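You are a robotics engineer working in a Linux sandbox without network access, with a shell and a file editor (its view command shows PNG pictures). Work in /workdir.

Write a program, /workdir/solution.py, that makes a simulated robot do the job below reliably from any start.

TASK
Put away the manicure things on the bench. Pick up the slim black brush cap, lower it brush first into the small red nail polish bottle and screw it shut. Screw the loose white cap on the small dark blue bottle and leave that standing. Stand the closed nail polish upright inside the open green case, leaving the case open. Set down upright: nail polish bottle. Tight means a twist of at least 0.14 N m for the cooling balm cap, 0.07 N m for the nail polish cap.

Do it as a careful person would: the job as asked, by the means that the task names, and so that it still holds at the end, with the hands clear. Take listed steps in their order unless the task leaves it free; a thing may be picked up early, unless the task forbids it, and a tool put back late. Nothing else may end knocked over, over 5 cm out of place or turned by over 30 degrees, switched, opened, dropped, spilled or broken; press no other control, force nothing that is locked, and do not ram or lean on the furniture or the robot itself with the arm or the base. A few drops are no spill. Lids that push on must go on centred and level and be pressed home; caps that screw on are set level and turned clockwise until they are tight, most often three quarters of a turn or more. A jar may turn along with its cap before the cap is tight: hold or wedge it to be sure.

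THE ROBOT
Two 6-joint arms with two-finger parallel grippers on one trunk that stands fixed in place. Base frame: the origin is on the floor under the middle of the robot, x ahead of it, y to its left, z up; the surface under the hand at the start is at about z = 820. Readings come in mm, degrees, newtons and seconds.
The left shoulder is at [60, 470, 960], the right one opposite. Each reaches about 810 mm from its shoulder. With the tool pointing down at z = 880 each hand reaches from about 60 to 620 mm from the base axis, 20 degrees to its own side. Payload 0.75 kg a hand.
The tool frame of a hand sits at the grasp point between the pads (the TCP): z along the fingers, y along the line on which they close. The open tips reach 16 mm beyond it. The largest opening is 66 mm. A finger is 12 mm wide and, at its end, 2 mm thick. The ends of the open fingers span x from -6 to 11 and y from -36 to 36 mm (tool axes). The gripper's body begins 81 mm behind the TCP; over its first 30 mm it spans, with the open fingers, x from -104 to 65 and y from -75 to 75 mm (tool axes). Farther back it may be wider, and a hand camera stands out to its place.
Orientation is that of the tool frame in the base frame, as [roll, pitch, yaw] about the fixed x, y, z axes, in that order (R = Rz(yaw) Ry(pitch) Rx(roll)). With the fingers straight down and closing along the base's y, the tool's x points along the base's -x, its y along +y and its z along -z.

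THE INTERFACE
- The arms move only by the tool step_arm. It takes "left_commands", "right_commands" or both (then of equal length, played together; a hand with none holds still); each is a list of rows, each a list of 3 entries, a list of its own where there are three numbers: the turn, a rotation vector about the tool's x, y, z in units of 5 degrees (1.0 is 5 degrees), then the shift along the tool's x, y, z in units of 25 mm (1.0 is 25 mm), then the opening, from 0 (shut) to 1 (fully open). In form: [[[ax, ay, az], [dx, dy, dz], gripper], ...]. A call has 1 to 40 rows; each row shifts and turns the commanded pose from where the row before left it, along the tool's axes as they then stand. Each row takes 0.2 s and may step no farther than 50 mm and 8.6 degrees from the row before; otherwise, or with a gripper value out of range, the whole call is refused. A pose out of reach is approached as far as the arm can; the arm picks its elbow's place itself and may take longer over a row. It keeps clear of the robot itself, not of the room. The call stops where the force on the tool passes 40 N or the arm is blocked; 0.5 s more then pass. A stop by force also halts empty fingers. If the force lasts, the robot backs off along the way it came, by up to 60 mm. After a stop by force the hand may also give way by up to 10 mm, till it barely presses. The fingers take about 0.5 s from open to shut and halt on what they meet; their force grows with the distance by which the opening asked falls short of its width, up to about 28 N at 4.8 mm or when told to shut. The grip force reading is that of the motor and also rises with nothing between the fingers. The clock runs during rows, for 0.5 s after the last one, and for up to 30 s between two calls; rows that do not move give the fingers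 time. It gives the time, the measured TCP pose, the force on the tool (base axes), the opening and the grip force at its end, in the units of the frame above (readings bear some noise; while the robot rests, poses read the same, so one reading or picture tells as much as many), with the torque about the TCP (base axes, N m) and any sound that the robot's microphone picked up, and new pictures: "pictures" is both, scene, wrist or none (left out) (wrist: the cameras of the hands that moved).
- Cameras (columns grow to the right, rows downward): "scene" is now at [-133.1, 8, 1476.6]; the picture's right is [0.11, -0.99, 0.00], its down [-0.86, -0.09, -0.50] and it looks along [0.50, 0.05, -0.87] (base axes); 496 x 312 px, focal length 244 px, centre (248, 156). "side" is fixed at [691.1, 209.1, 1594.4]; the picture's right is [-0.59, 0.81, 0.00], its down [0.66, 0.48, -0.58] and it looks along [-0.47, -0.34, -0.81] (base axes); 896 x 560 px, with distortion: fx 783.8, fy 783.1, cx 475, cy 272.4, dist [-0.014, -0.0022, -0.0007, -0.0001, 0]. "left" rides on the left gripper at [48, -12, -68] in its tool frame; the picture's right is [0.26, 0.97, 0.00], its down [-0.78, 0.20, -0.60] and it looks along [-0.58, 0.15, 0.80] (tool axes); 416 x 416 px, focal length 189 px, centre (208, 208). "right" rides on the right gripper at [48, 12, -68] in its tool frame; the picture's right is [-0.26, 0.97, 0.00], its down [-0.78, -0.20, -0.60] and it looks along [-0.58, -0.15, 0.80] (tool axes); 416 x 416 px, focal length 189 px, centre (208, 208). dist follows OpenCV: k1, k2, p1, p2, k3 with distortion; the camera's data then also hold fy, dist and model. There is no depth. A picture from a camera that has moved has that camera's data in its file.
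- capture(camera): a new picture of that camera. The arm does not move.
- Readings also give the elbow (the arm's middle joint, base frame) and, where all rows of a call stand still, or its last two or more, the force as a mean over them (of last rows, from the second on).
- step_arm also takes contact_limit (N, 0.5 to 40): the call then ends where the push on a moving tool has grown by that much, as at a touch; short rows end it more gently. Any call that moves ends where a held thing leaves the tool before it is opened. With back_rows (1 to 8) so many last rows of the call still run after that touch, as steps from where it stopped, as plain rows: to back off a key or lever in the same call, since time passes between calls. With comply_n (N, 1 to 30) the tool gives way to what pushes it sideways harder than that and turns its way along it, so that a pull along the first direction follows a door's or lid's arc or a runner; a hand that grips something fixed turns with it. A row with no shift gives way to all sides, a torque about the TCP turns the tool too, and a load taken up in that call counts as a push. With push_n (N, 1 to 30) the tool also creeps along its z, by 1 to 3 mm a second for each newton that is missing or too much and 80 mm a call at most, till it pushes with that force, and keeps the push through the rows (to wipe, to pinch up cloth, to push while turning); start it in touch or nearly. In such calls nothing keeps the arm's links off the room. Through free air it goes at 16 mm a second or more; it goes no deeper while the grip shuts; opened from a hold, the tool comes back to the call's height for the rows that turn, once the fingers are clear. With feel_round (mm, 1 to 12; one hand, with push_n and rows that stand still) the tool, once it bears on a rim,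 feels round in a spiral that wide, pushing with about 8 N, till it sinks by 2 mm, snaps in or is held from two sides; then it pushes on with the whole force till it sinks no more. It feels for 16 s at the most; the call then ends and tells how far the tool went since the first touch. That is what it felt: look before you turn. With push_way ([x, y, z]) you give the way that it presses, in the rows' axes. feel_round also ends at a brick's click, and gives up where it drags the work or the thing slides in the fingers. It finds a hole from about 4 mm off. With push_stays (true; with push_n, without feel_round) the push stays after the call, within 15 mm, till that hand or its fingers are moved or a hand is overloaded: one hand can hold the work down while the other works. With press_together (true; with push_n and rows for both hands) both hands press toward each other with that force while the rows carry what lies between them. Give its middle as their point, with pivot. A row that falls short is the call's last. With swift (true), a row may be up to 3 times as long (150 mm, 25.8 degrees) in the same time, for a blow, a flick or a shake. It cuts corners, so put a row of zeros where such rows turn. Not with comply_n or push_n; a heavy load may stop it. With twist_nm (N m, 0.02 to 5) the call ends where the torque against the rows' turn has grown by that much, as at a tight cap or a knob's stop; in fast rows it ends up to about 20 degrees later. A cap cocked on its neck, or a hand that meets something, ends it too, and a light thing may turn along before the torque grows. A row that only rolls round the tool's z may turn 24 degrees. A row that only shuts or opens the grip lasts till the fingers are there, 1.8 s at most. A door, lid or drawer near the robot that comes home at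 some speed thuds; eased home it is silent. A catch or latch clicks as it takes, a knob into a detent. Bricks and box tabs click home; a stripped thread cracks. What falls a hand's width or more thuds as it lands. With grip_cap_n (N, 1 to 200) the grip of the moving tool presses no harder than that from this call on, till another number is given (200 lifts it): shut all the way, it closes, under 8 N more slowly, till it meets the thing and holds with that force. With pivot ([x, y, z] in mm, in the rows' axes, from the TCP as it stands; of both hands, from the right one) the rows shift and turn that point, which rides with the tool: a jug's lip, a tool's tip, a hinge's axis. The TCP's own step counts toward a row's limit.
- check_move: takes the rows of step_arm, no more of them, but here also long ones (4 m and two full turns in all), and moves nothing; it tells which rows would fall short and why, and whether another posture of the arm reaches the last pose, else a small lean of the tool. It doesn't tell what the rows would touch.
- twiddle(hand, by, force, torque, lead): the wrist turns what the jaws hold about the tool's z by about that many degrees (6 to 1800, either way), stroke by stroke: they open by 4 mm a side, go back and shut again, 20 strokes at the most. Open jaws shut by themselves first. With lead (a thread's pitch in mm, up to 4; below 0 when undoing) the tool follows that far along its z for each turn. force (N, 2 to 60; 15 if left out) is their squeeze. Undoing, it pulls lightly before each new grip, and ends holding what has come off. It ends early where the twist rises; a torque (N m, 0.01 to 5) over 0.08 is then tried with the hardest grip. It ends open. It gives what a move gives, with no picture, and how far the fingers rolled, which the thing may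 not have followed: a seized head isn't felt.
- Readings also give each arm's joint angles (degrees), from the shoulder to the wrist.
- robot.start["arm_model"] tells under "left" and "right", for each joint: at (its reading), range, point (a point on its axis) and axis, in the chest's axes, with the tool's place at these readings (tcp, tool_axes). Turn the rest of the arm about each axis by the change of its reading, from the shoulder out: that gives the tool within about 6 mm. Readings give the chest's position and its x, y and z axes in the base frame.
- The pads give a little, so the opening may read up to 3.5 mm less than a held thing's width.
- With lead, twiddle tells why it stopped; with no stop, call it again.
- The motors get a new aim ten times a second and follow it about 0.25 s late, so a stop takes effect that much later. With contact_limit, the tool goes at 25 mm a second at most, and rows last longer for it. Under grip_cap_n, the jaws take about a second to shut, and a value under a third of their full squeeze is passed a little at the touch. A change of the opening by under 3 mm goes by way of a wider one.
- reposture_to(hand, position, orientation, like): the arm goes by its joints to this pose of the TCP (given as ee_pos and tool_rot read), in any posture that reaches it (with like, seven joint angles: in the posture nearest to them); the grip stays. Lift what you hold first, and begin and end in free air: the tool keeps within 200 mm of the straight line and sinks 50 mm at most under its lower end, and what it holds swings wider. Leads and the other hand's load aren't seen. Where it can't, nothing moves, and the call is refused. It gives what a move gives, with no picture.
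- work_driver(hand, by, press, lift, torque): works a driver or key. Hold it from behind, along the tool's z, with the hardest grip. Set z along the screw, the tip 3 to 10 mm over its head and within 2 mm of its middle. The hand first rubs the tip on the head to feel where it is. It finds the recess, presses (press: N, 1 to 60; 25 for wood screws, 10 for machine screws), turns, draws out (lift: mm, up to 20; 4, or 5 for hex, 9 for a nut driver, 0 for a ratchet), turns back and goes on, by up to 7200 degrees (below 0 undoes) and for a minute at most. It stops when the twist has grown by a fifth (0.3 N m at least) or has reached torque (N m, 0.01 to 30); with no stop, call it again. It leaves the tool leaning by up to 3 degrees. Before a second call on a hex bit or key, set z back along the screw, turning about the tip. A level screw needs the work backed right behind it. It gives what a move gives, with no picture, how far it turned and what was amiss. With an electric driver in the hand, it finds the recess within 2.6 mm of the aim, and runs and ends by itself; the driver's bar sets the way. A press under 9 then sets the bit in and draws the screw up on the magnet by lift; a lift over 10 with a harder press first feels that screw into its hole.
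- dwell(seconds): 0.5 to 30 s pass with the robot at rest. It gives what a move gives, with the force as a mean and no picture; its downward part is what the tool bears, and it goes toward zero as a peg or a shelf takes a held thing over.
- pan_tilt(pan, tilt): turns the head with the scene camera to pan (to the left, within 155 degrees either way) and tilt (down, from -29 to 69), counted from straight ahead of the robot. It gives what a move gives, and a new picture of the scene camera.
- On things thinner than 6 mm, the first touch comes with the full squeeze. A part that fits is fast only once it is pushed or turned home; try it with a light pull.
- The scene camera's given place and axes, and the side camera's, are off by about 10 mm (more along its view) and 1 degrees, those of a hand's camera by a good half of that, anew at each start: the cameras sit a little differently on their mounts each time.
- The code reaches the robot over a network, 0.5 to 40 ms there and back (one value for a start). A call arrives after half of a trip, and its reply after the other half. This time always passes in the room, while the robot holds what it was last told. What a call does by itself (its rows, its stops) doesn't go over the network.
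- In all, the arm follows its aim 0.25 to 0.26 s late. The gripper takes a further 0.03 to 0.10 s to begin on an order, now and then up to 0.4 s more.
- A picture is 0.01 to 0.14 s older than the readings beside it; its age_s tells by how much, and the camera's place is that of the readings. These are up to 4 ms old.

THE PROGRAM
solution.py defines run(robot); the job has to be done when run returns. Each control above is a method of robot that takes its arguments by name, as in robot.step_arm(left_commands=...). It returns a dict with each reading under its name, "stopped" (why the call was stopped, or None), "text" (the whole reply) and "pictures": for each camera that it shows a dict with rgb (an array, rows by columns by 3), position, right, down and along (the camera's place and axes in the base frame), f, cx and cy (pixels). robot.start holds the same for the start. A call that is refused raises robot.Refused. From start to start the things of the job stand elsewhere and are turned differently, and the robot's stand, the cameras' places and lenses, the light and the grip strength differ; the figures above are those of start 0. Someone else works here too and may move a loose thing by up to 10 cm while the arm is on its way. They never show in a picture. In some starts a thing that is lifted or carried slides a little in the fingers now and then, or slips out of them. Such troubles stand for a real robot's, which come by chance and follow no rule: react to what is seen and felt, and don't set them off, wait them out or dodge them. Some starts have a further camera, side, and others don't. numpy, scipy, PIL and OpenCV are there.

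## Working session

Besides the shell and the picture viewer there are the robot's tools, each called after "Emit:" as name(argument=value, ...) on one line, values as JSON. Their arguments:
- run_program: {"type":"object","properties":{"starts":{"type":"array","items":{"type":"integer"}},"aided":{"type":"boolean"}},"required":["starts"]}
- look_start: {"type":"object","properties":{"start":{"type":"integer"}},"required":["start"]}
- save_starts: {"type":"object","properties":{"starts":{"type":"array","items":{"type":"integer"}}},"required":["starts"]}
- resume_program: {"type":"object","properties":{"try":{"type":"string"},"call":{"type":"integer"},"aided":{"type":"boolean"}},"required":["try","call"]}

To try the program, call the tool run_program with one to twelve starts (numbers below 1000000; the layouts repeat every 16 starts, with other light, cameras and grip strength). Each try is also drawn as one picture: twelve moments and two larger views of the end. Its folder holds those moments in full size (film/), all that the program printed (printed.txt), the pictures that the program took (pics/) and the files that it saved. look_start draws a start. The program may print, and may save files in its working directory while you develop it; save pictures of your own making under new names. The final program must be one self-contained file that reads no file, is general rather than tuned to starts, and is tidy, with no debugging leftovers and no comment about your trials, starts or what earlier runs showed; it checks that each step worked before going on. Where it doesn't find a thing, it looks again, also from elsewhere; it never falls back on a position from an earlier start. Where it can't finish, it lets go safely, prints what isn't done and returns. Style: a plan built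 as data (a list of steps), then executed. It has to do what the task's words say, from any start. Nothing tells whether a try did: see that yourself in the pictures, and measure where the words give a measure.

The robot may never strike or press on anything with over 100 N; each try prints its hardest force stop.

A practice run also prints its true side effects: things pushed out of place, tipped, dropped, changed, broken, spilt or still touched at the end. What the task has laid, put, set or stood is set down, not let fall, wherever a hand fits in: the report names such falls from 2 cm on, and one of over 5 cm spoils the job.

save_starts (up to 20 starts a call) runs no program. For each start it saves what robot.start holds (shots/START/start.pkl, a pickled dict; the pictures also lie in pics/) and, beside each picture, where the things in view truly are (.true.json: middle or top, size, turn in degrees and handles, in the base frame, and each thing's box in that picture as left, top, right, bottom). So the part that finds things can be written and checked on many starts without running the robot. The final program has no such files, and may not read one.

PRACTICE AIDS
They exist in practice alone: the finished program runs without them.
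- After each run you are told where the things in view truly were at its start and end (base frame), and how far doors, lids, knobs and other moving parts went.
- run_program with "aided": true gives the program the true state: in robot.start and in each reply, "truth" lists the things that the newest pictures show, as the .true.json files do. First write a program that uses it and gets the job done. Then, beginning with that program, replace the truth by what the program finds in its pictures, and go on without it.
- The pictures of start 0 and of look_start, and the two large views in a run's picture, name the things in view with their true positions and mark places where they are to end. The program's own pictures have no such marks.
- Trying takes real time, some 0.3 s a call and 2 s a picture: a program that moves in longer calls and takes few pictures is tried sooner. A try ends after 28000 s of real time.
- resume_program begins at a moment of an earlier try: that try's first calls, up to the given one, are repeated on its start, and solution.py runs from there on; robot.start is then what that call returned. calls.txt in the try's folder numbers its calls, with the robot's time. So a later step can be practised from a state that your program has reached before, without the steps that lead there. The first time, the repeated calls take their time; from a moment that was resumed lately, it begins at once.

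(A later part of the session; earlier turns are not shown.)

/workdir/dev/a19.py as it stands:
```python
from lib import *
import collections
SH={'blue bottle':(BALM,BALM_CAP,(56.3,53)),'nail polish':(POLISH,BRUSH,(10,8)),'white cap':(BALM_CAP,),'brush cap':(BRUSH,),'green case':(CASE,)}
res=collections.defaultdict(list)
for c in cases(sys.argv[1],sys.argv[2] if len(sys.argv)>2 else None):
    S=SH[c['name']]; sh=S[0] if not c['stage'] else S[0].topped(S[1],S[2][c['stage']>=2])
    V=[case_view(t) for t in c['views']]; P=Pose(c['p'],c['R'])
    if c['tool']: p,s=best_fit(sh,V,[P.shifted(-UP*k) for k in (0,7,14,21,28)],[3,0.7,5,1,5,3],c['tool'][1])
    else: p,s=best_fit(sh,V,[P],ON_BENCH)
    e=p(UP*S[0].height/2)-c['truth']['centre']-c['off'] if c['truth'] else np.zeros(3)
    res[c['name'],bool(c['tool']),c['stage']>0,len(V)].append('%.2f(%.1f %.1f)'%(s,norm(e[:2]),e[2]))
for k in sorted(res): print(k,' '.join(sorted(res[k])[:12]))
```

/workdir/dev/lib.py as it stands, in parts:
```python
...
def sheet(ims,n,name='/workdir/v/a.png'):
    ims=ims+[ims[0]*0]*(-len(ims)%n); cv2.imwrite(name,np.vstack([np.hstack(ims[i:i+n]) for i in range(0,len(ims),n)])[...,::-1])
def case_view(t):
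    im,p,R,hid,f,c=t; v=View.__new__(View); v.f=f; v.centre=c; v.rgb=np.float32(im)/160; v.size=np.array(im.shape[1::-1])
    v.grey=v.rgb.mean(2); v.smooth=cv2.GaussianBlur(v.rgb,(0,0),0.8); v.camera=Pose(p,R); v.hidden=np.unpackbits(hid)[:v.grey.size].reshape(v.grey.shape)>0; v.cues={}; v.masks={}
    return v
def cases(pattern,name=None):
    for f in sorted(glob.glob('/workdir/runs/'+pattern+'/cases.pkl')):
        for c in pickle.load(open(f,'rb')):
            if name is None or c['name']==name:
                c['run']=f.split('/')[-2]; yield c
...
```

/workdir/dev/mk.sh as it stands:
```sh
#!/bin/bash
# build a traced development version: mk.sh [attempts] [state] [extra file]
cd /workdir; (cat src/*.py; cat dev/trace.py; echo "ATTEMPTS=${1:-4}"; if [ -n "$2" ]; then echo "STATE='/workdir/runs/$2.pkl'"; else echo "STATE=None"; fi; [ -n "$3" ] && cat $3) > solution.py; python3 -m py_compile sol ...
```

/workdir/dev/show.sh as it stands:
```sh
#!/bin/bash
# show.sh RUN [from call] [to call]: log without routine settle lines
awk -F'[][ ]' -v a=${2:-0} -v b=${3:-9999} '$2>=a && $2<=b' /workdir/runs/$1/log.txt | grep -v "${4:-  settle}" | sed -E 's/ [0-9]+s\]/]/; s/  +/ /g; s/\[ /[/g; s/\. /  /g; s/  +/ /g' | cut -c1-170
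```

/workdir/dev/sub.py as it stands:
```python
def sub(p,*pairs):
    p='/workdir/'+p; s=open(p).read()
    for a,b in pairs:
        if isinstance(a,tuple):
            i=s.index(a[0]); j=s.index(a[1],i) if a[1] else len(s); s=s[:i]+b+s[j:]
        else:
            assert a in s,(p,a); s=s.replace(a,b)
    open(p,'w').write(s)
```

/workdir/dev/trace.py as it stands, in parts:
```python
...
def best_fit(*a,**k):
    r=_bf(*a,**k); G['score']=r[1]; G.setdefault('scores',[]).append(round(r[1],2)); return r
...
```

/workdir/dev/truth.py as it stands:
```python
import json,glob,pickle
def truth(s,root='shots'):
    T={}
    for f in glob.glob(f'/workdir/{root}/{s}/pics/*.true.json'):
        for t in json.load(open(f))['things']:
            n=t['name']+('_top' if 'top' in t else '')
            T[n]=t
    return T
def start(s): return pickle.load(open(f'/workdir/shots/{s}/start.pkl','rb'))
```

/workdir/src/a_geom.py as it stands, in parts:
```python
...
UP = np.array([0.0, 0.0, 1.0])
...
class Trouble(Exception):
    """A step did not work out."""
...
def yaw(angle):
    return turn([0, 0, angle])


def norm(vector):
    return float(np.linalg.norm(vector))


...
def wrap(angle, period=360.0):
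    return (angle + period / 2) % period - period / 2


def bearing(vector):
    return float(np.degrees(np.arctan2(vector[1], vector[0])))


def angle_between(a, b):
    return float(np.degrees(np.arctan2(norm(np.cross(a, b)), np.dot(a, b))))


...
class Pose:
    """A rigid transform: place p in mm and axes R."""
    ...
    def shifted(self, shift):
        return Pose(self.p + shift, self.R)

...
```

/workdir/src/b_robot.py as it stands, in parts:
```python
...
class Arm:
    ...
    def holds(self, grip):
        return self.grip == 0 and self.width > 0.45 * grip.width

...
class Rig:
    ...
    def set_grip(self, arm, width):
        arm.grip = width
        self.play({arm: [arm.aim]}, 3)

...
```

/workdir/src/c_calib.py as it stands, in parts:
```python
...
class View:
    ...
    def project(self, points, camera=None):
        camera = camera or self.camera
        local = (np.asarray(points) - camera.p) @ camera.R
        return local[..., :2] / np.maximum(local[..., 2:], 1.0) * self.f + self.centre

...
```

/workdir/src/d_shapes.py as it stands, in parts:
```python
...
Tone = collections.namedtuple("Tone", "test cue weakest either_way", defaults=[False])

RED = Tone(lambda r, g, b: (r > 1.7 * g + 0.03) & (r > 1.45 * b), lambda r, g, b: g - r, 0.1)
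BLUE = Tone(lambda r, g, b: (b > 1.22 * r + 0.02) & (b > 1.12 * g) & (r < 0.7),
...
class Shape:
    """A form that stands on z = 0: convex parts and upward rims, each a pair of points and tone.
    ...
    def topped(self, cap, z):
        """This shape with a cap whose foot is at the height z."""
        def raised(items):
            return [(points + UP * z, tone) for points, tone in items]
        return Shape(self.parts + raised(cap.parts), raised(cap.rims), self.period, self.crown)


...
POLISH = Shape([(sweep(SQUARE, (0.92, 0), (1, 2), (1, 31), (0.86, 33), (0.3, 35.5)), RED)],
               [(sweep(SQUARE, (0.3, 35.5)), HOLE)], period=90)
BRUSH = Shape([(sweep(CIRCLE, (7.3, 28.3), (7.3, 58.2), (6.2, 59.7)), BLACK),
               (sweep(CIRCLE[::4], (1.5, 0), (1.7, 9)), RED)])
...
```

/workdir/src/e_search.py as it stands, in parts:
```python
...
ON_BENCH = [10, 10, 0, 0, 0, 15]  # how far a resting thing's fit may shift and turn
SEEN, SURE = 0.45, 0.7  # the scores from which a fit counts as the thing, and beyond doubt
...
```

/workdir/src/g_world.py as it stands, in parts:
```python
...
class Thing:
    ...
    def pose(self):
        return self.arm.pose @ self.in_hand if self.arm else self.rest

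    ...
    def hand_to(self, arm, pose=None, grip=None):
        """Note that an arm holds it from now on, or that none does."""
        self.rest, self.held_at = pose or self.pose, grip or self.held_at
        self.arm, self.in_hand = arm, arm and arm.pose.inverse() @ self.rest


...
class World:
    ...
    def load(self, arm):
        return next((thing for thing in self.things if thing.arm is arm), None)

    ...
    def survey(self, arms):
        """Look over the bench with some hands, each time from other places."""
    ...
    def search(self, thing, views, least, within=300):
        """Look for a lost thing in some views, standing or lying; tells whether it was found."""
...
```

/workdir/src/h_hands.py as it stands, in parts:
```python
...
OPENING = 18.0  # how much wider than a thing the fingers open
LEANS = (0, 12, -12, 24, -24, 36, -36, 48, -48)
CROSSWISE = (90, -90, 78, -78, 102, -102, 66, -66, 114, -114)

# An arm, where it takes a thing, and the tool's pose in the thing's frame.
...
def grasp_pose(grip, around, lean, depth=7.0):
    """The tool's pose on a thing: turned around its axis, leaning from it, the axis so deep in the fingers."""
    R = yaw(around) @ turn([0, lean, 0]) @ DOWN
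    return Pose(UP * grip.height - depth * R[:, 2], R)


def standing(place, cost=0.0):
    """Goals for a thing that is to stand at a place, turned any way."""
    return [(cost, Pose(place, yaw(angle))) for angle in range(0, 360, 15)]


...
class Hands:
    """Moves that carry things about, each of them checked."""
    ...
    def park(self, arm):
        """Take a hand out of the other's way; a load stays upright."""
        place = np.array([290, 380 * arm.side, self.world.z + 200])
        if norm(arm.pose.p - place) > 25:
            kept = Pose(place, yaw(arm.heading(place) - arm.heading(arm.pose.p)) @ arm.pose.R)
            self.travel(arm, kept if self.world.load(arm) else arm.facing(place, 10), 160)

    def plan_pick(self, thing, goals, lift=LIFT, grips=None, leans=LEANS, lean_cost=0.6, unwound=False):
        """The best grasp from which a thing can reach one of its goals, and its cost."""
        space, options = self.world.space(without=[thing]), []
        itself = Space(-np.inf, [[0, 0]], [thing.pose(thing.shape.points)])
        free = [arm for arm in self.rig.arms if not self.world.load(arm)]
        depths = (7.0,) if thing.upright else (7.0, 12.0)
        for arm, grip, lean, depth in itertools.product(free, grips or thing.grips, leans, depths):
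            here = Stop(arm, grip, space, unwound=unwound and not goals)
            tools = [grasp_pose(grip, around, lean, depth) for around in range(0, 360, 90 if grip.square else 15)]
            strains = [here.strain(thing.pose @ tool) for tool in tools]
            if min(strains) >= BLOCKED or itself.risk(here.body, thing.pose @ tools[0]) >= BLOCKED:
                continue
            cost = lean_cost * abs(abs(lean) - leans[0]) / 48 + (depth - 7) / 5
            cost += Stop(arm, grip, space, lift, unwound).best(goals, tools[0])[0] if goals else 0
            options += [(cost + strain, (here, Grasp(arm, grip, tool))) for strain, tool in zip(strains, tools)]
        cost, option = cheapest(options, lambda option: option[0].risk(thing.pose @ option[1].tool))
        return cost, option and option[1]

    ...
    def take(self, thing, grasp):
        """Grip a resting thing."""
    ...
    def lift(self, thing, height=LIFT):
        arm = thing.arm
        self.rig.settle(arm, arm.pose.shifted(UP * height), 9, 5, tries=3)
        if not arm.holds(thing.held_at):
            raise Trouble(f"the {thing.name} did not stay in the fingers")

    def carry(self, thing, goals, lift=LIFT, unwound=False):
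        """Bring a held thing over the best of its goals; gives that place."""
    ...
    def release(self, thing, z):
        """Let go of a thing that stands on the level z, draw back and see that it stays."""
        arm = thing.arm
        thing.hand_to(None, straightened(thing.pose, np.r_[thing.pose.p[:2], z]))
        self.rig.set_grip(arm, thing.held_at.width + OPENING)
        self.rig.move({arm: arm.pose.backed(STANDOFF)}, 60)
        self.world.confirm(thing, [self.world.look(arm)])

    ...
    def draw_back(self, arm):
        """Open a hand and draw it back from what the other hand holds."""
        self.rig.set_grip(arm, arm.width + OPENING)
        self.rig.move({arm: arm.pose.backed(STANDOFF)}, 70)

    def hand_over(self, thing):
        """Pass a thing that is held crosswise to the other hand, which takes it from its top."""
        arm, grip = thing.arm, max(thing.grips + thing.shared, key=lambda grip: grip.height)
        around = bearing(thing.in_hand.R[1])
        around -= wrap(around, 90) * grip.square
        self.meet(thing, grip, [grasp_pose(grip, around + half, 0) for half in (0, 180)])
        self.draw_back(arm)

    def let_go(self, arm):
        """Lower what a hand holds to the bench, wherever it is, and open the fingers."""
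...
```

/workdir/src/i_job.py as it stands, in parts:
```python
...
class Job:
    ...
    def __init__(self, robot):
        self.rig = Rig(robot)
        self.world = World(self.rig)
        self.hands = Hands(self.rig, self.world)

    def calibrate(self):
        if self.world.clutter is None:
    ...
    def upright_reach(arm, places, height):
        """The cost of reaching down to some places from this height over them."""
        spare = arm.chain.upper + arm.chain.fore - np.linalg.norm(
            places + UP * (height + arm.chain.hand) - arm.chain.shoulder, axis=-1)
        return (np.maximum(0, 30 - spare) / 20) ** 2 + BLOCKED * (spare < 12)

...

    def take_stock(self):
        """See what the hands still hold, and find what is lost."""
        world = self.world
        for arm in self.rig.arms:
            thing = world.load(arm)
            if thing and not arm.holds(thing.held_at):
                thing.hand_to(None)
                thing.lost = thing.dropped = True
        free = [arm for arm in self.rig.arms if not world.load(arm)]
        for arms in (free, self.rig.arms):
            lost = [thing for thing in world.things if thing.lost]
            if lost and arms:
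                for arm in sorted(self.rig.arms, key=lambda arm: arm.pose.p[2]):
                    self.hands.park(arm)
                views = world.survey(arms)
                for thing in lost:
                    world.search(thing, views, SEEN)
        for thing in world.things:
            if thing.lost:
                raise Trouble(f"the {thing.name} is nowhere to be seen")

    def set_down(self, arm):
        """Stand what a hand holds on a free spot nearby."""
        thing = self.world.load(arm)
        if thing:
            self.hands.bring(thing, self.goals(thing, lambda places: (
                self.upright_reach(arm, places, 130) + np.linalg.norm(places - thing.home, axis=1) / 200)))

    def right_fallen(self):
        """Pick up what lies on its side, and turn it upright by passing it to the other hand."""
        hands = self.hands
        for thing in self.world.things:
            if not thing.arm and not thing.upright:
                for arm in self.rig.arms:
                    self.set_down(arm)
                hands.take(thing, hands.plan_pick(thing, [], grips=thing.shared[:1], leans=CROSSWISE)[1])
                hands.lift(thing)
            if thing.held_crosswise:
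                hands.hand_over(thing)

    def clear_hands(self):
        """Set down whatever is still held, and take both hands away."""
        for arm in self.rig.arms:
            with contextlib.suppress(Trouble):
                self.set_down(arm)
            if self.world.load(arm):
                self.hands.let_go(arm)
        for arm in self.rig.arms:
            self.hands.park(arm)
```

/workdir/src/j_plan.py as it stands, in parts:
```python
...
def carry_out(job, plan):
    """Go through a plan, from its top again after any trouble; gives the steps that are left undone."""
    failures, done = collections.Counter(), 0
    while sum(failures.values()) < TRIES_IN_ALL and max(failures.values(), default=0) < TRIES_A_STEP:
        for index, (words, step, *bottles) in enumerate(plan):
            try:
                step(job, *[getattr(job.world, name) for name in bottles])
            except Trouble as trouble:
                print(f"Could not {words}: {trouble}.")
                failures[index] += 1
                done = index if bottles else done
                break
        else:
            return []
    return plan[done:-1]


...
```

```bash
cd /workdir; ls runs/021_start8 runs/021_start8/pics | head -60; dev/show.sh 021_start8 | head -70
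```

```text
runs/021_start8:
calls.txt
cases.pkl
film
film.png
log.txt
pics
printed.txt
sheet0.png
solution.py
state_24.pkl
state_38.pkl
state_40.pkl
state_42.pkl
state_44.pkl
state_46.pkl

runs/021_start8/pics:
000_left.json
000_left.png
000_right.json
000_right.png
000_scene.json
000_scene.png
000_side.json
000_side.png
002_left.json
002_left.png
003_right.json
003_right.png
005_left.json
005_left.png
006_right.json
006_right.png
009_left.json
009_left.png
010_right.json
010_right.png
012_left.json
012_left.png
013_right.json
013_right.png
015_left.json
015_left.png
016_right.json
016_right.png
019_left.json
019_left.png
020_right.json
020_right.png
022_left.json
022_left.png
023_right.json
023_right.png
026_left.json
026_left.png
027_right.json
027_right.png
032_right.json
032_right.png
[24] search True 16 nail polish [446.4 -136.3 0 ] tilt0.0 | err[-1.6 -4.3 0.7] tilt0 yaw-64.0
[24] search True 16 blue bottle [383.6 -90.1 0 ] tilt0.0 | err[-1.4 -4.1 -0.1] tilt0 yaw-59.0
[24] search True 16 brush cap [397.8 -204.3 0 ] tilt0.0 | err[-2.2 -4.3 -0.2] tilt0 yaw-90.0
[24] search True 16 white cap [338.7 -3.6 0 ] tilt0.0 | err[-1.3 -3.6 -0.3] tilt0 yaw-90.0
[24] search True 16 green case [372.6 297.6 0 ] tilt0.0 | err[0.6 -3.4 -0 ] tilt0 yaw-117.0
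[24] z 820.0 [-1.4 -4.1 -0 ] 5s
[24] == (from 0) look over the bench
[24] plan nail polish 0.23 right lean12 q6 -68 h16 0.7s
[25] travel l [292.6 377.8 201.9] q6 -0 F[10 -5 3.] w66.1 off [2.6 -2.2 1.9] 0.1s
[26] travel r [440.7 -123.7 86.7] q6 -69 F[1 1 6.] w43.7 off [1 0.4 5.2] 0.1s
[27] fit 0.93 nail polish [446.1 -136.1 0 ] tilt0.0 | err[-0.5 0 0.8] tilt0 yaw-64.0 
[34] grip r [445.7 -134.9 22.5] q6 -64 F[-4 -4 2.] w24.5
[37] travel r [335.7 -158.1 53.8] q6 -21 F[12 13 -4.] w24.5 off [0.3 0.7 3.3] 0.0s
[38] fit 0.28 nail polish [335.6 -159.2 31.3] tilt0.8 inhand[-0.1 -0 -0.4] a12.1 w24.5 | err[-0.3 0.8 1.1] tilt1 yaw-103.0 FAIL
[38] TROUBLE make room for the nail polish : the nail polish can't be made out in the fingers
[38] == (from 24) make room for the nail polish
[39] travel r [335.2 -158.4 54.7] q6 -21 F[-7 -7 -2.] w24.5 off [-0.2 0.4 4.2] 0.0s
[40] fit 0.24 nail polish [335 -159.5 32.2] tilt0.5 inhand[-0.1 -0 -0.4] a12.1 w24.5 | err[0.2 0.5 -0 ] tilt1 yaw-104.0 FAIL
[40] TROUBLE make room for the nail polish : the nail polish can't be made out in the fingers
[40] == (from 38) make room for the nail polish
[41] travel r [335.5 -157.8 54.4] q6 -21 F[-7 -6 3.] w24.5 off [0.1 1 3.9] 0.0s
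[42] fit 0.27 nail polish [335.2 -158.8 31.9] tilt0.6 inhand[-0.1 -0 -0.4] a12.1 w24.5 | err[-0.5 0.1 0.6] tilt1 yaw-104.0 FAIL
[42] TROUBLE make room for the nail polish : the nail polish can't be made out in the fingers
[42] == (from 40) make room for the nail polish
[43] travel r [336.8 -158.8 51 ] q6 -21 F[-4 -5 3.] w24.5 off [1.4 0 0.6] 0.0s
[44] fit 0.26 nail polish [336.5 -159.9 28.6] tilt0.4 inhand[-0.1 -0 -0.4] a12.1 w24.5 | err[-0.2 0.1 0.3] tilt1 yaw-104.0 FAIL
[44] TROUBLE make room for the nail polish : the nail polish can't be made out in the fingers
[44] == (from 42) make room for the nail polish
[45] travel r [336.8 -158.8 50.8] q6 -21 F[-4 -5 3.] w24.5 off [1.4 0 0.4] 0.0s
[46] fit 0.24 nail polish [336.5 -159.9 28.4] tilt0.4 inhand[-0.1 -0 -0.4] a12.1 w24.5 | err[-0.2 0.1 0.1] tilt0 yaw-104.0 FAIL
[46] TROUBLE make room for the nail polish : the nail polish can't be made out in the fingers
[46] == (from 44) make room for the nail polish
[47] travel r [336.8 -158.8 50.7] q6 -21 F[-4 -5 3.] w24.5 off [1.4 0 0.2] 0.0s
[48] fit 0.24 nail polish [336.5 -159.9 28.2] tilt0.3 inhand[-0.1 -0 -0.4] a12.1 w24.5 | err[-0.2 0.1 0.9] tilt0 yaw-104.0 FAIL
[48] TROUBLE make room for the nail polish : the nail polish can't be made out in the fingers
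[48] == (from 46) make room for the nail polish
[49] travel r [453.9 -139.9 45.9] q6 -57 F[-15 -14 -1.] w24.5 off [-0.9 -1.1 -4.5] 0.0s
[50] fit 0.78 nail polish [453.4 -141.4 23.4] tilt2.1 inhand[-0.4 0.2 -0.4] a11.3 w24.5 | err[-0.7 0.1 0.2] tilt1 yaw-74.0 
[53] lower True r [455.3 -138.7 22.4] q6 -57 F[6 4 10.] w24.5
[54] grip r [455.3 -138.7 20.8] q6 -57 F[2 3 6.] w44.3
[56] fit 0.82 nail polish [455 -139.7 0 ] tilt0.0 | err[-0.6 0.4 0.8] tilt0 yaw-73.0 
[57] travel r [289.8 -379.3 206.4] q6 1 F[10 5 3.] w44.3 off [-0.2 0.7 6.4] 0.0s
```

View /workdir/runs/021_start8/sheet0.png

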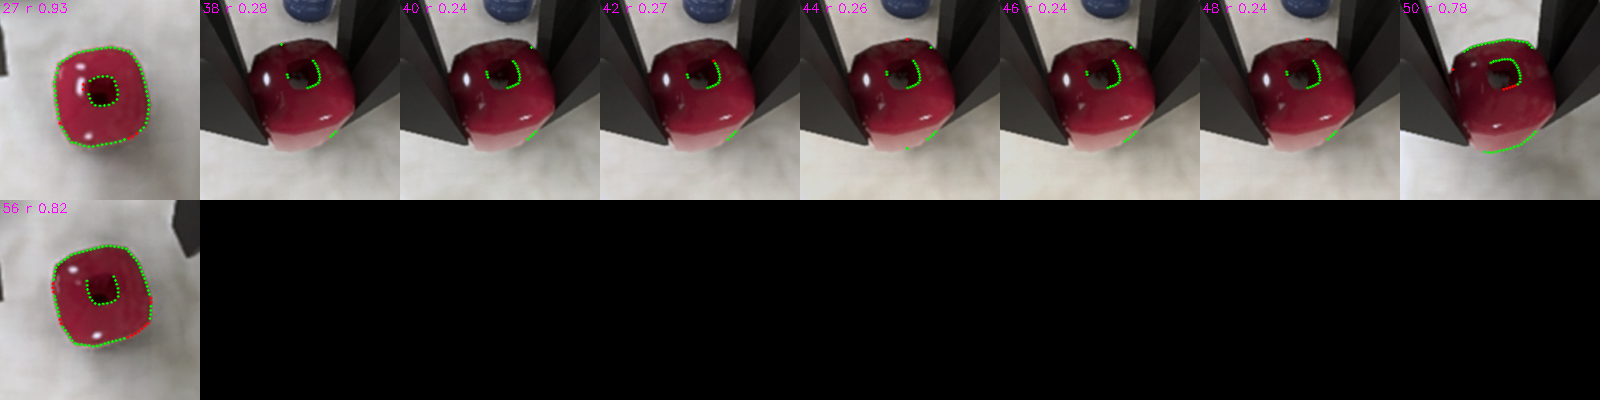

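```bash
cd /workdir/dev; cat > a24.py <<'E'
from lib import *
import lib, collections
C=[c for c in cases('0[12]*','nail polish')]
print(len(C))
variants={
'old':(lambda r,g,b:g-r,0.1),
'old.05':(lambda r,g,b:g-r,0.05),
'norm':(lambda r,g,b:(g-r)/(r+g+0.2),0.05),
'mix.2':(lambda r,g,b:1.2*g-r,0.1),
'mix.4':(lambda r,g,b:1.4*g-r,0.1),
'mix.7':(lambda r,g,b:1.7*g-r,0.12),
}
for k,(cue,w) in variants.items():
    T=Tone(RED.test,cue,w)
    P0=Shape([(POLISH.parts[0][0],T)],POLISH.rims,90); B0=Shape([BRUSH.parts[0],(BRUSH.parts[1][0],T)])
    res=collections.defaultdict(list)
    for c in C:
        if not c['truth'] or c['R'][2,2]<.3 or c['run']=='021_start7': continue
        sh=P0 if not c['stage'] else P0.topped(B0,(10,8)[c['stage']>=2])
        V=[case_view(t) for t in c['views']]; P=Pose(c['p'],c['R'])
        if c['tool']: p,s=best_fit(sh,V,[P.shifted(-UP*k) for k in (0,7,14)],[3,0.7,5,1,5,3],c['tool'][1])
        else: p,s=best_fit(sh,V,[P],ON_BENCH)
        e=p(UP*POLISH.height/2)-c['truth']['centre']-c['off']
        res[bool(c['tool']),c['stage']>0].append((s,norm(e[:2]),abs(e[2])))
    print(k,' | '.join('%s n%d s %.2f/%.2f e %.1f/%.1f z %.1f'%(''.join('HC'[i] for i in (0,1) if kk[i]),len(v),np.min(v,0)[0],np.mean(v,0)[0],np.mean(v,0)[1],np.max(v,0)[1],np.max(v,0)[2]) for kk,v in sorted(res.items())))
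E
python3 a24.py
```

```text
125
old  n51 s 0.62/0.76 e 0.9/1.9 z 0.8 | C n22 s 0.61/0.78 e 1.4/3.0 z 0.8 | H n12 s 0.24/0.51 e 0.9/1.5 z 3.4 | HC n34 s 0.49/0.82 e 1.1/2.8 z 3.8
old.05  n51 s 0.77/0.91 e 0.9/1.8 z 0.8 | C n22 s 0.61/0.87 e 1.4/2.9 z 0.8 | H n12 s 0.70/0.83 e 0.6/1.5 z 2.2 | HC n34 s 0.53/0.87 e 1.0/2.7 z 3.7
norm  n51 s 0.67/0.86 e 0.9/1.8 z 0.8 | C n22 s 0.61/0.87 e 1.3/3.0 z 0.8 | H n12 s 0.62/0.78 e 0.6/1.4 z 2.3 | HC n34 s 0.48/0.80 e 1.2/3.3 z 4.7
mix.2  n51 s 0.63/0.79 e 0.9/2.1 z 0.8 | C n22 s 0.62/0.84 e 1.3/3.0 z 0.8 | H n12 s 0.65/0.80 e 0.7/1.5 z 2.3 | HC n34 s 0.53/0.84 e 1.1/3.1 z 3.6
mix.4  n51 s 0.66/0.83 e 0.9/2.0 z 0.8 | C n22 s 0.59/0.84 e 1.3/2.9 z 0.8 | H n12 s 0.66/0.81 e 0.7/1.6 z 2.4 | HC n34 s 0.51/0.83 e 1.1/3.1 z 3.4
mix.7  n51 s 0.65/0.82 e 0.9/2.0 z 0.8 | C n22 s 0.62/0.83 e 1.3/2.9 z 0.8 | H n12 s 0.65/0.79 e 0.8/1.6 z 2.5 | HC n34 s 0.53/0.82 e 1.1/3.4 z 2.9
```

```bash
cd /workdir; sed -i 's/lambda r, g, b: g - r, 0.1)/lambda r, g, b: g - r, 0.05)/' src/d_shapes.py; dev/show.sh 021_start7 24 | cut -c1-150 | head -75
```

```text
[24] search True 16 nail polish [422.1 -97.1 0 ] tilt0.0 | err[6.1 -1.1 3.4] tilt0 yaw-74.0
[24] search True 16 blue bottle [375.2 120 0 ] tilt0.0 | err[6.2 -1 2.5] tilt0 yaw98.0
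[24] search True 16 brush cap [405.4 -151.5 0 ] tilt0.0 | err[5.4 -1.5 2.5] tilt0 yaw-90.0
[24] search True 16 white cap [346 48.9 0 ] tilt0.0 | err[6 -1.1 2.3] tilt0 yaw-90.0
[24] search True 16 green case [399.4 253.1 0 ] tilt0.0 | err[6.4 -0.9 2.6] tilt0 yaw38.0
[24] z 822.6 [6.1 -1.1 2.6] 5s
[24] == (from 0) look over the bench
[24] plan nail polish 0.08 right lean0 q6 120 h16 0.6s
[25] travel l [291.3 378.3 202.9] q6 0 F[11 -6 3.] w65.7 off [1.3 -1.7 2.9] 0.1s
[26] travel r [424.4 -97.1 84.7] q6 121 F[4 4 6.] w44.1 off [2.3 -0 1.7] 0.0s
[27] fit 0.77 nail polish [421.5 -98.3 0 ] tilt0.0 | err[-0.6 -1.2 0.8] tilt0 yaw-74.0 
[35] grip r [421.3 -98.8 21.9] q6 117 F[3 3 5.] w24.2
[38] travel r [377.2 -57.9 56.8] q6 115 F[3 0 5.] w24.1 off [2.2 2.1 9.2] 0.1s
[39] grip r [376.8 -58 56.5] q6 115 F[-3 -1 1.] w60.1
[41] grip r [383.8 -123.2 98.1] q6 118 F[12 8 -6.] w0.0
[41] TROUBLE make room for the nail polish : test drop of nail polish0
[41] == (from 24) make room for the nail polish
[43] travel r [288.5 -380 202.8] q6 -0 F[12 4 4.] w0.0 off [-1.5 0 2.8] 0.1s
[58] search True 10 nail polish [342.8 -121.8 13.1] tilt90.0 | err[-1.1 -2 0.1] tilt92 yaw171.0
[58] == (from 41) find the things
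[58] plan nail polish 0.36 right lean90 q6 -28 h12 0.0s
[59] travel l [289 375.8 202.9] q6 1 F[11 -6 3.] w65.7 off [-1 -4.2 2.9] 0.0s
[60] travel r [344.3 -134.5 81.4] q6 -28 F[2 4 6.] w44.2 off [4.1 -1.1 1.3] 0.0s
[61] fit 0.64 nail polish [338.7 -154.5 13.1] tilt90.0 | err[-0.5 0.3 0.1] tilt92 yaw171.0 FAIL
[61] TROUBLE right what has fallen : the nail polish lies the other way round
[61] == (from 58) right what has fallen
[61] plan nail polish 0.40 right lean90 q6 -38 h12 0.0s
[62] travel r [338 -142.1 73.6] q6 -37 F[12 14 -1.] w44.2 off [-1.3 0.4 -6.5] 0.0s
[63] fit 0.71 nail polish [338.6 -154.3 13.1] tilt90.0 | err[-0.8 0.5 0.1] tilt92 yaw171.0 
[71] grip r [339.9 -142 21 ] q6 -38 F[-7 -8 1.] w28.1
[73] meeting [360.1 34 927.9] 0.1s
[74] travel r [361.5 31 113.3] q6 -71 F[-11 -14 1.] w28.1 off [1.4 -3 8.1] 0.0s
[75] travel l [363.4 95.7 159.8] q6 11 F[-10 10 -1.] w44.0 off [2.9 1.4 -5.8] 0.0s
[77] fit 0.34 nail polish [362.1 29.4 101 ] tilt45.7 inhand[-1.1 0 0.8] a91.0 w28.1 | err[-0.1 1.2 0.3] tilt47 yaw-130.0 
[90] grip l [363.9 54.3 126.1] q6 5 F[10 -7 0.] w24.7
[91] grip r [363.3 32.4 114.1] q6 -71 F[-4 -4 -1.] w45.9
[92] == (from 61) right what has fallen
[93] travel r [290.5 -381.3 203.2] q6 -2 F[11 5 4.] w45.9 off [0.5 -1.3 3.2] 0.0s
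[93] TROUBLE make room for the nail polish : the hand can't bring the nail polish to its place
[93] == (from 92) make room for the nail polish
[93] TROUBLE make room for the nail polish : the hand can't bring the nail polish to its place
[93] TROUBLE make room for the nail polish : the hand can't bring the nail polish to its place
[93] TROUBLE make room for the nail polish : the hand can't bring the nail polish to its place
[93] TROUBLE make room for the nail polish : the hand can't bring the nail polish to its place
[94] travel l [315.1 -22.3 63.7] q6 -26 F[-13 24 -3.] w24.5 off [1.2 -1.6 0.6] 0.0s
[95] fit 0.40 nail polish [315.3 -19.9 28.7] tilt2.8 inhand[1 -0.2 1.1] a2.2 w24.5 | err[-0 0.4 1.4] tilt2 yaw152.0 
[99] lower True l [314.9 -23.4 36.2] q6 -26 F[9 -22 13.] w24.4
[100] grip l [314.8 -23.5 36.3] q6 -26 F[-1 2 -1.] w44.1
[102] fit 0.57 nail polish [315.3 -23.3 0 ] tilt0.0 | err[0.2 -1.2 0.8] tilt0 yaw151.0 
[103] travel l [289.9 381.9 201.4] q6 -1 F[11 -5 3.] w44.1 off [-0.1 1.9 1.4] 0.0s
```

View /workdir/runs/021_start7/film.png

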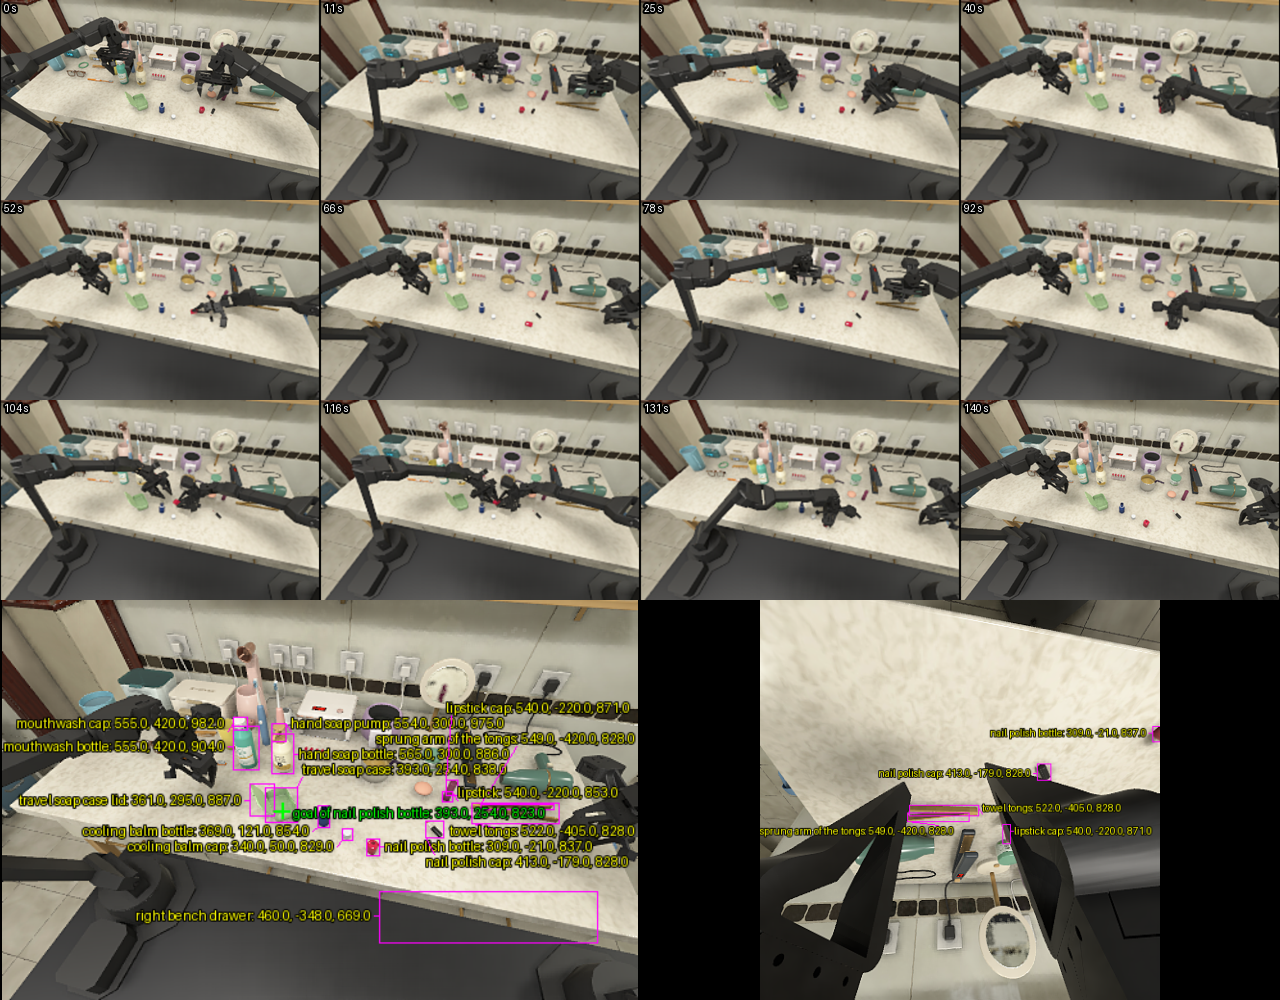

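```bash
cd /workdir; dev/show.sh 021_start5 25 | cut -c1-150 | head -75
```

```text
[25] travel l [291.1 378.3 202 ] q6 -1 F[11 -6 4.] w66.2 off [1.1 -1.7 2 ] 0.0s
[26] travel r [399.4 -197.7 111.9] q6 -4 F[-11 -8 -1.] w33.2 off [-0.8 -1.7 -0.1] 0.0s
[27] fit 0.91 brush cap [400.3 -196.1 0 ] tilt0.0 | err[3.1 -0 -0.1] tilt0 yaw-90.0 
[32] grip r [400 -196.1 50.6] q6 -4 F[4 3 9.] w13.8
[35] travel r [355.8 -78.9 70.7] q6 152 F[1 2 5.] w13.8 off [0.8 1.1 5.7] 0.1s
[36] grip r [354.9 -79.2 69 ] q6 153 F[1 1 4.] w60.0
[38] grip r [289.4 -86.2 112.1] q6 149 F[4 12 -5.] w0.0
[38] TROUBLE lower the brush cap into the nail polish : test drop of brush cap
[38] == (from 24) lower the brush cap into the nail polish
[40] travel r [287.6 -380.7 199.2] q6 1 F[6 3 -2.] w0.0 off [-2.4 -0.7 -0.8] 0.1s
[55] search True 10 brush cap [519 -67.1 7.3] tilt90.0 | err[1 1.2 -0.7] tilt90 yaw-86.0
[55] == (from 38) find the things
[55] plan brush cap 1.97 right lean66 q6 -120 h34 0.2s
[56] travel l [289.7 379 203.6] q6 -0 F[11 -5 4.] w66.2 off [-0.3 -1 3.6] 0.0s
[57] travel r [457.8 -69.5 74.7] q6 -120 F[2 3 6.] w33.0 off [2 1.2 1.6] 0.1s
[58] fit 0.99 brush cap [519.1 -66.9 7.3] tilt90.0 | err[1.2 1.3 -0.7] tilt90 yaw-86.0 
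[70] grip r [480.1 -68.9 16.6] q6 -120 F[8 9 2.] w13.8
[72] meeting None 0.0s
[72] TROUBLE right what has fallen : there is no room for the hands to meet
[72] == (from 55) right what has fallen
[72] meeting None 0.0s
[72] TROUBLE right what has fallen : there is no room for the hands to meet
[72] meeting None 0.0s
[72] TROUBLE right what has fallen : there is no room for the hands to meet
[72] meeting None 0.0s
[72] TROUBLE right what has fallen : there is no room for the hands to meet
[72] meeting None 0.0s
[72] TROUBLE right what has fallen : there is no room for the hands to meet
[72] meeting None 0.0s
[72] TROUBLE right what has fallen : there is no room for the hands to meet
[75] grip r [480.1 -71.3 15.8] q6 -120 F[-12 -14 3.] w32.7
[77] travel r [288 -382.9 204.3] q6 -0 F[10 4 3.] w32.9 off [-2 -2.9 4.3] 0.1s
```

View /workdir/runs/021_start5/sheet0.png

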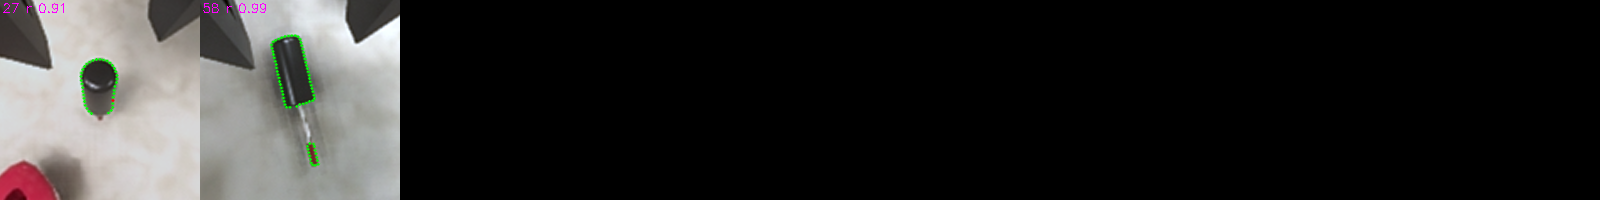

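View /workdir/runs/021_start7/sheet0.png

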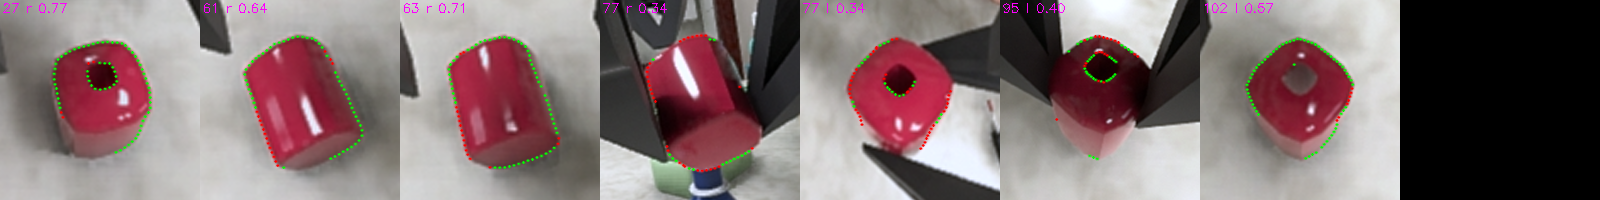

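```bash
cd /workdir; for r in 019_start1 019_start2 019_start3 020_start4 020_start6; do echo $r $(grep "  grip" runs/$r/log.txt | sed 's/.* w//' | tr '\n' ' '); done; python3 - <<'E'
import json,glob
f=sorted(glob.glob('/workdir/shots/7/pics/*.true.json'))[0]
d=json.load(open(f))
d=d if isinstance(d,list) else d.get('things',d)
for t in d:
    if 'polish' in t['name'] or 'balm' in t['name']: print(t)
E
```

```text
019_start1 14.1 26.4 33.0 14.0 44.2 32.9 30.8 48.9 21.8 31.0 48.8 41.2 22.2 41.3 13.9 32.8
019_start2 13.7 27.6 44.0 32.9 30.8 48.8 22.1 30.6 48.8 40.4 30.6 49.8 13.5 32.5
019_start3 27.8 43.7 14.0 27.8 44.5 32.8 21.5 30.5 48.8 40.7 14.2 32.8
020_start4 24.3 44.3 14.4 27.4 45.1 33.2 22.3 30.6 49.0 40.6 14.1 33.1
020_start6 14.2 24.0 42.3 33.0 30.8 49.0 22.2 31.0 48.8 41.5 22.0 41.2 14.1 33.2
{'name': 'nail polish bottle', 'centre': [416.0, -96.0, 837.0], 'size': [29.0, 27.0, 35.0], 'yaw': -74.0, 'tilt': 0, 'foot_top_z': [820.0, 855.0]}
{'name': 'cooling balm bottle', 'centre': [369.0, 121.0, 854.0], 'size': [32.0, 32.0, 68.0], 'yaw': 98.0, 'tilt': 0, 'foot_top_z': [820.0, 888.0], 'box': [49, 75, 99, 104]}
{'name': 'nail polish cap', 'centre': [400.0, -150.0, 850.0], 'size': [15.0, 15.0, 60.0], 'yaw': -90.0, 'tilt': 0, 'foot_top_z': [820.0, 880.0]}
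{'name': 'cooling balm cap', 'centre': [340.0, 50.0, 829.0], 'size': [23.0, 23.0, 18.0], 'yaw': -90.0, 'tilt': 0, 'foot_top_z': [820.0, 838.0], 'box': [8, 34, 39, 59]}
```

```bash
cd /workdir/dev; cat > a25.py <<'E'
from lib import *
ims=[]
for c in cases('0[12]*','nail polish'):
    if c['stage'] or not c['truth'] or c['R'][2,2]<.9 or c['tool']: continue
    v=case_view(c['views'][0]); P=Pose(c['p'],c['R']); p,s=best_fit(POLISH,[v],[P],ON_BENCH)
    eye=v.camera.p-p.p
    if angle_between(eye,UP)>22 or norm(eye)>175: continue
    # ortho at z=31, in truth yaw frame
    g=(np.arange(240)-120)/6; x,y=np.meshgrid(g,-g); T=Pose(p.p+UP*31,yaw(c['truth']['yaw']))
    px=v.project(T(np.stack([x,y,0*x],-1))).astype(np.float32)
    im=cv2.remap(np.uint8(np.clip(v.rgb*215,0,255)),px[...,0],px[...,1],cv2.INTER_CUBIC)
    for k in (-13.1,13.1):
        cv2.line(im,(int(120+6*k),0),(int(120+6*k),240),(0,255,0),1); cv2.line(im,(0,int(120+6*k)),(240,int(120+6*k)),(0,255,0),1)
    cv2.putText(im,'%s %d d%.0f'%(c['run'],c['n'],wrap(bearing(p.R[:,0])-c['truth']['yaw'],90)),(2,12),0,.42,(255,0,255),1)
    ims.append(im)
print(len(ims)); sheet(ims[::max(1,len(ims)//12)][:12],6)
E
python3 a25.py
```

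```text
23
```

View /workdir/v/a.png

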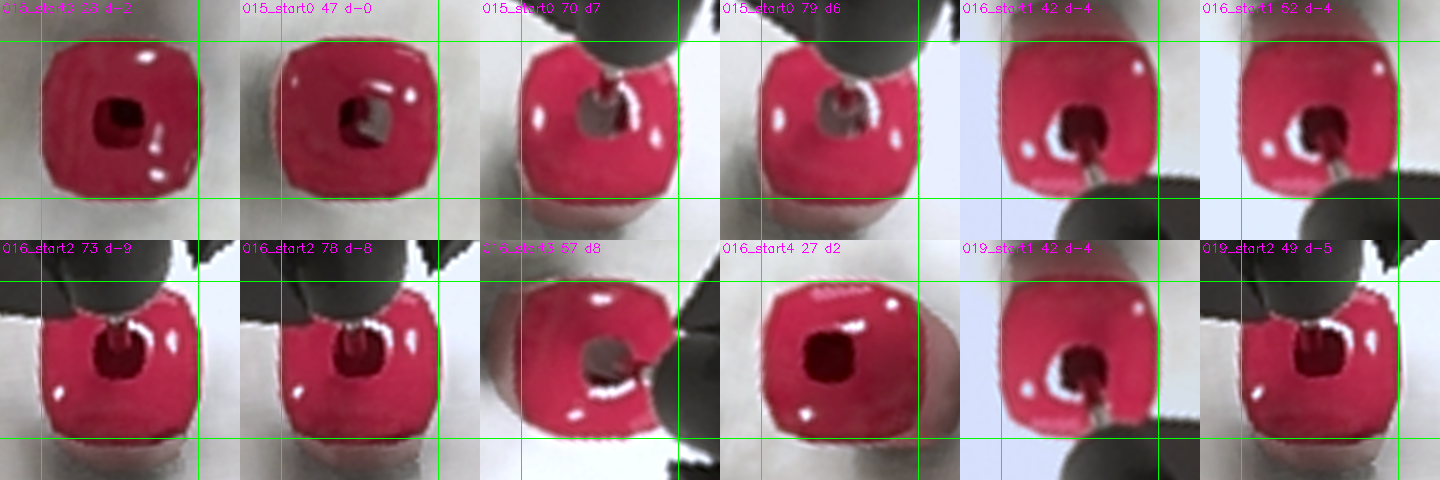

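```bash
cd /workdir
cd dev; python3 - <<'E'
from sub import sub
sub('src/h_hands.py',
("CROSSWISE = (90, -90, 78, -78, 102, -102, 66, -66, 114, -114)\n",
 "CROSSWISE = (90, -90, 102, -102, 114, -114)\nSLANTING = (78, -78, 66, -66, 54, -54)\n"),
("""            tools = [grasp_pose(grip, around, lean, depth) for around in range(0, 360, 90 if grip.square else 15)]
""","""            arounds = range(0, 360, 90 if grip.square and thing.upright else 15)
            tools = [grasp_pose(grip, around, lean, depth) for around in arounds]
"""),
("""        around -= wrap(around, 90) * grip.square
""",""),
("""        self.rig.set_grip(arm, thing.held_at.width + OPENING)

    def watch""","""        self.draw_back(arm)

    def watch"""),
('''"""Open a hand and draw it back from what the other hand holds."""''','''"""Open a hand and draw it back along its fingers."""'''),
)
sub('src/i_job.py',
("""        self.hands = Hands(self.rig, self.world)
""","""        self.hands = Hands(self.rig, self.world)
        self.in_doubt = False
"""),
(("    def take_stock(self):","    def set_down(self"),'''    def take_stock(self):
        """See what the hands still hold, and find what is lost. In doubt, empty them and look at everything."""
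        world, in_doubt, self.in_doubt = self.world, self.in_doubt, False
        for arm in self.rig.arms:
            thing = world.load(arm)
            if thing and not arm.holds(thing.held_at):
                thing.hand_to(None)
                thing.lost = thing.dropped = True
        if in_doubt:
            self.clear_hands()
            views = world.survey(self.rig.arms)
            for thing in world.things:
                world.search(thing, views, SEEN if thing.lost else SURE)
        free = [arm for arm in self.rig.arms if not world.load(arm)]
        for arms in (free, self.rig.arms):
            lost = [thing for thing in world.things if thing.lost]
            if lost and arms:
                for arm in sorted(self.rig.arms, key=lambda arm: arm.pose.p[2]):
                    self.hands.park(arm)
                views = world.survey(arms)
                for thing in lost:
                    world.search(thing, views, SEEN)
        for thing in world.things:
            if thing.lost:
                raise Trouble(f"the {thing.name} is nowhere to be seen")

'''),
(("    def right_fallen(self):","    def clear_hands"),'''    def lay_nearer(self, thing):
        """Move a lying thing to where a hand can take it squarely."""
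        hands = self.hands
        hands.take(thing, hands.plan_pick(thing, [], grips=thing.shared[:1], leans=SLANTING)[1])
        arm, lying = thing.arm, thing.pose.R
        hands.lift(thing)
        spots = self.spots(thing, lambda places: 3 * self.upright_reach(arm, places, 190))
        hands.carry(thing, [(cost, Pose(place + UP * thing.shape.radius, goal.R @ lying) @ Pose(-thing.shape.middle))
                            for cost, place in spots for _, goal in standing(place)])
        hands.let_go(arm)

    def right_fallen(self):
        """Pick up what lies on its side, and turn it upright by passing it to the other hand."""
        hands = self.hands
        for thing in self.world.things:
            if not thing.arm and not thing.upright:
                for arm in self.rig.arms:
                    self.set_down(arm)
                if not hands.plan_pick(thing, [], grips=thing.shared[:1], leans=CROSSWISE)[1]:
                    self.lay_nearer(thing)
                hands.take(thing, hands.plan_pick(thing, [], grips=thing.shared[:1], leans=CROSSWISE)[1])
                hands.lift(thing)
            if thing.held_crosswise:
                hands.hand_over(thing)
                if isinstance(thing, Bottle):
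                    self.set_down(thing.arm)

'''),
)
sub('src/j_plan.py',
("""                failures[index] += 1
""","""                failures[index] += 1
                job.in_doubt = failures[index] % 2 == 0
"""))
E
python3 a19.py 021_start7; cd ..; dev/mk.sh 6
```

```text
('nail polish', False, False, 1) 0.50(1.8 0.1) 0.72(1.3 0.8) 0.75(0.9 0.1) 0.95(1.3 0.8)
('nail polish', True, False, 1) 0.60(1.1 -0.3)
('nail polish', True, False, 2) 0.45(2.0 -0.1)
```

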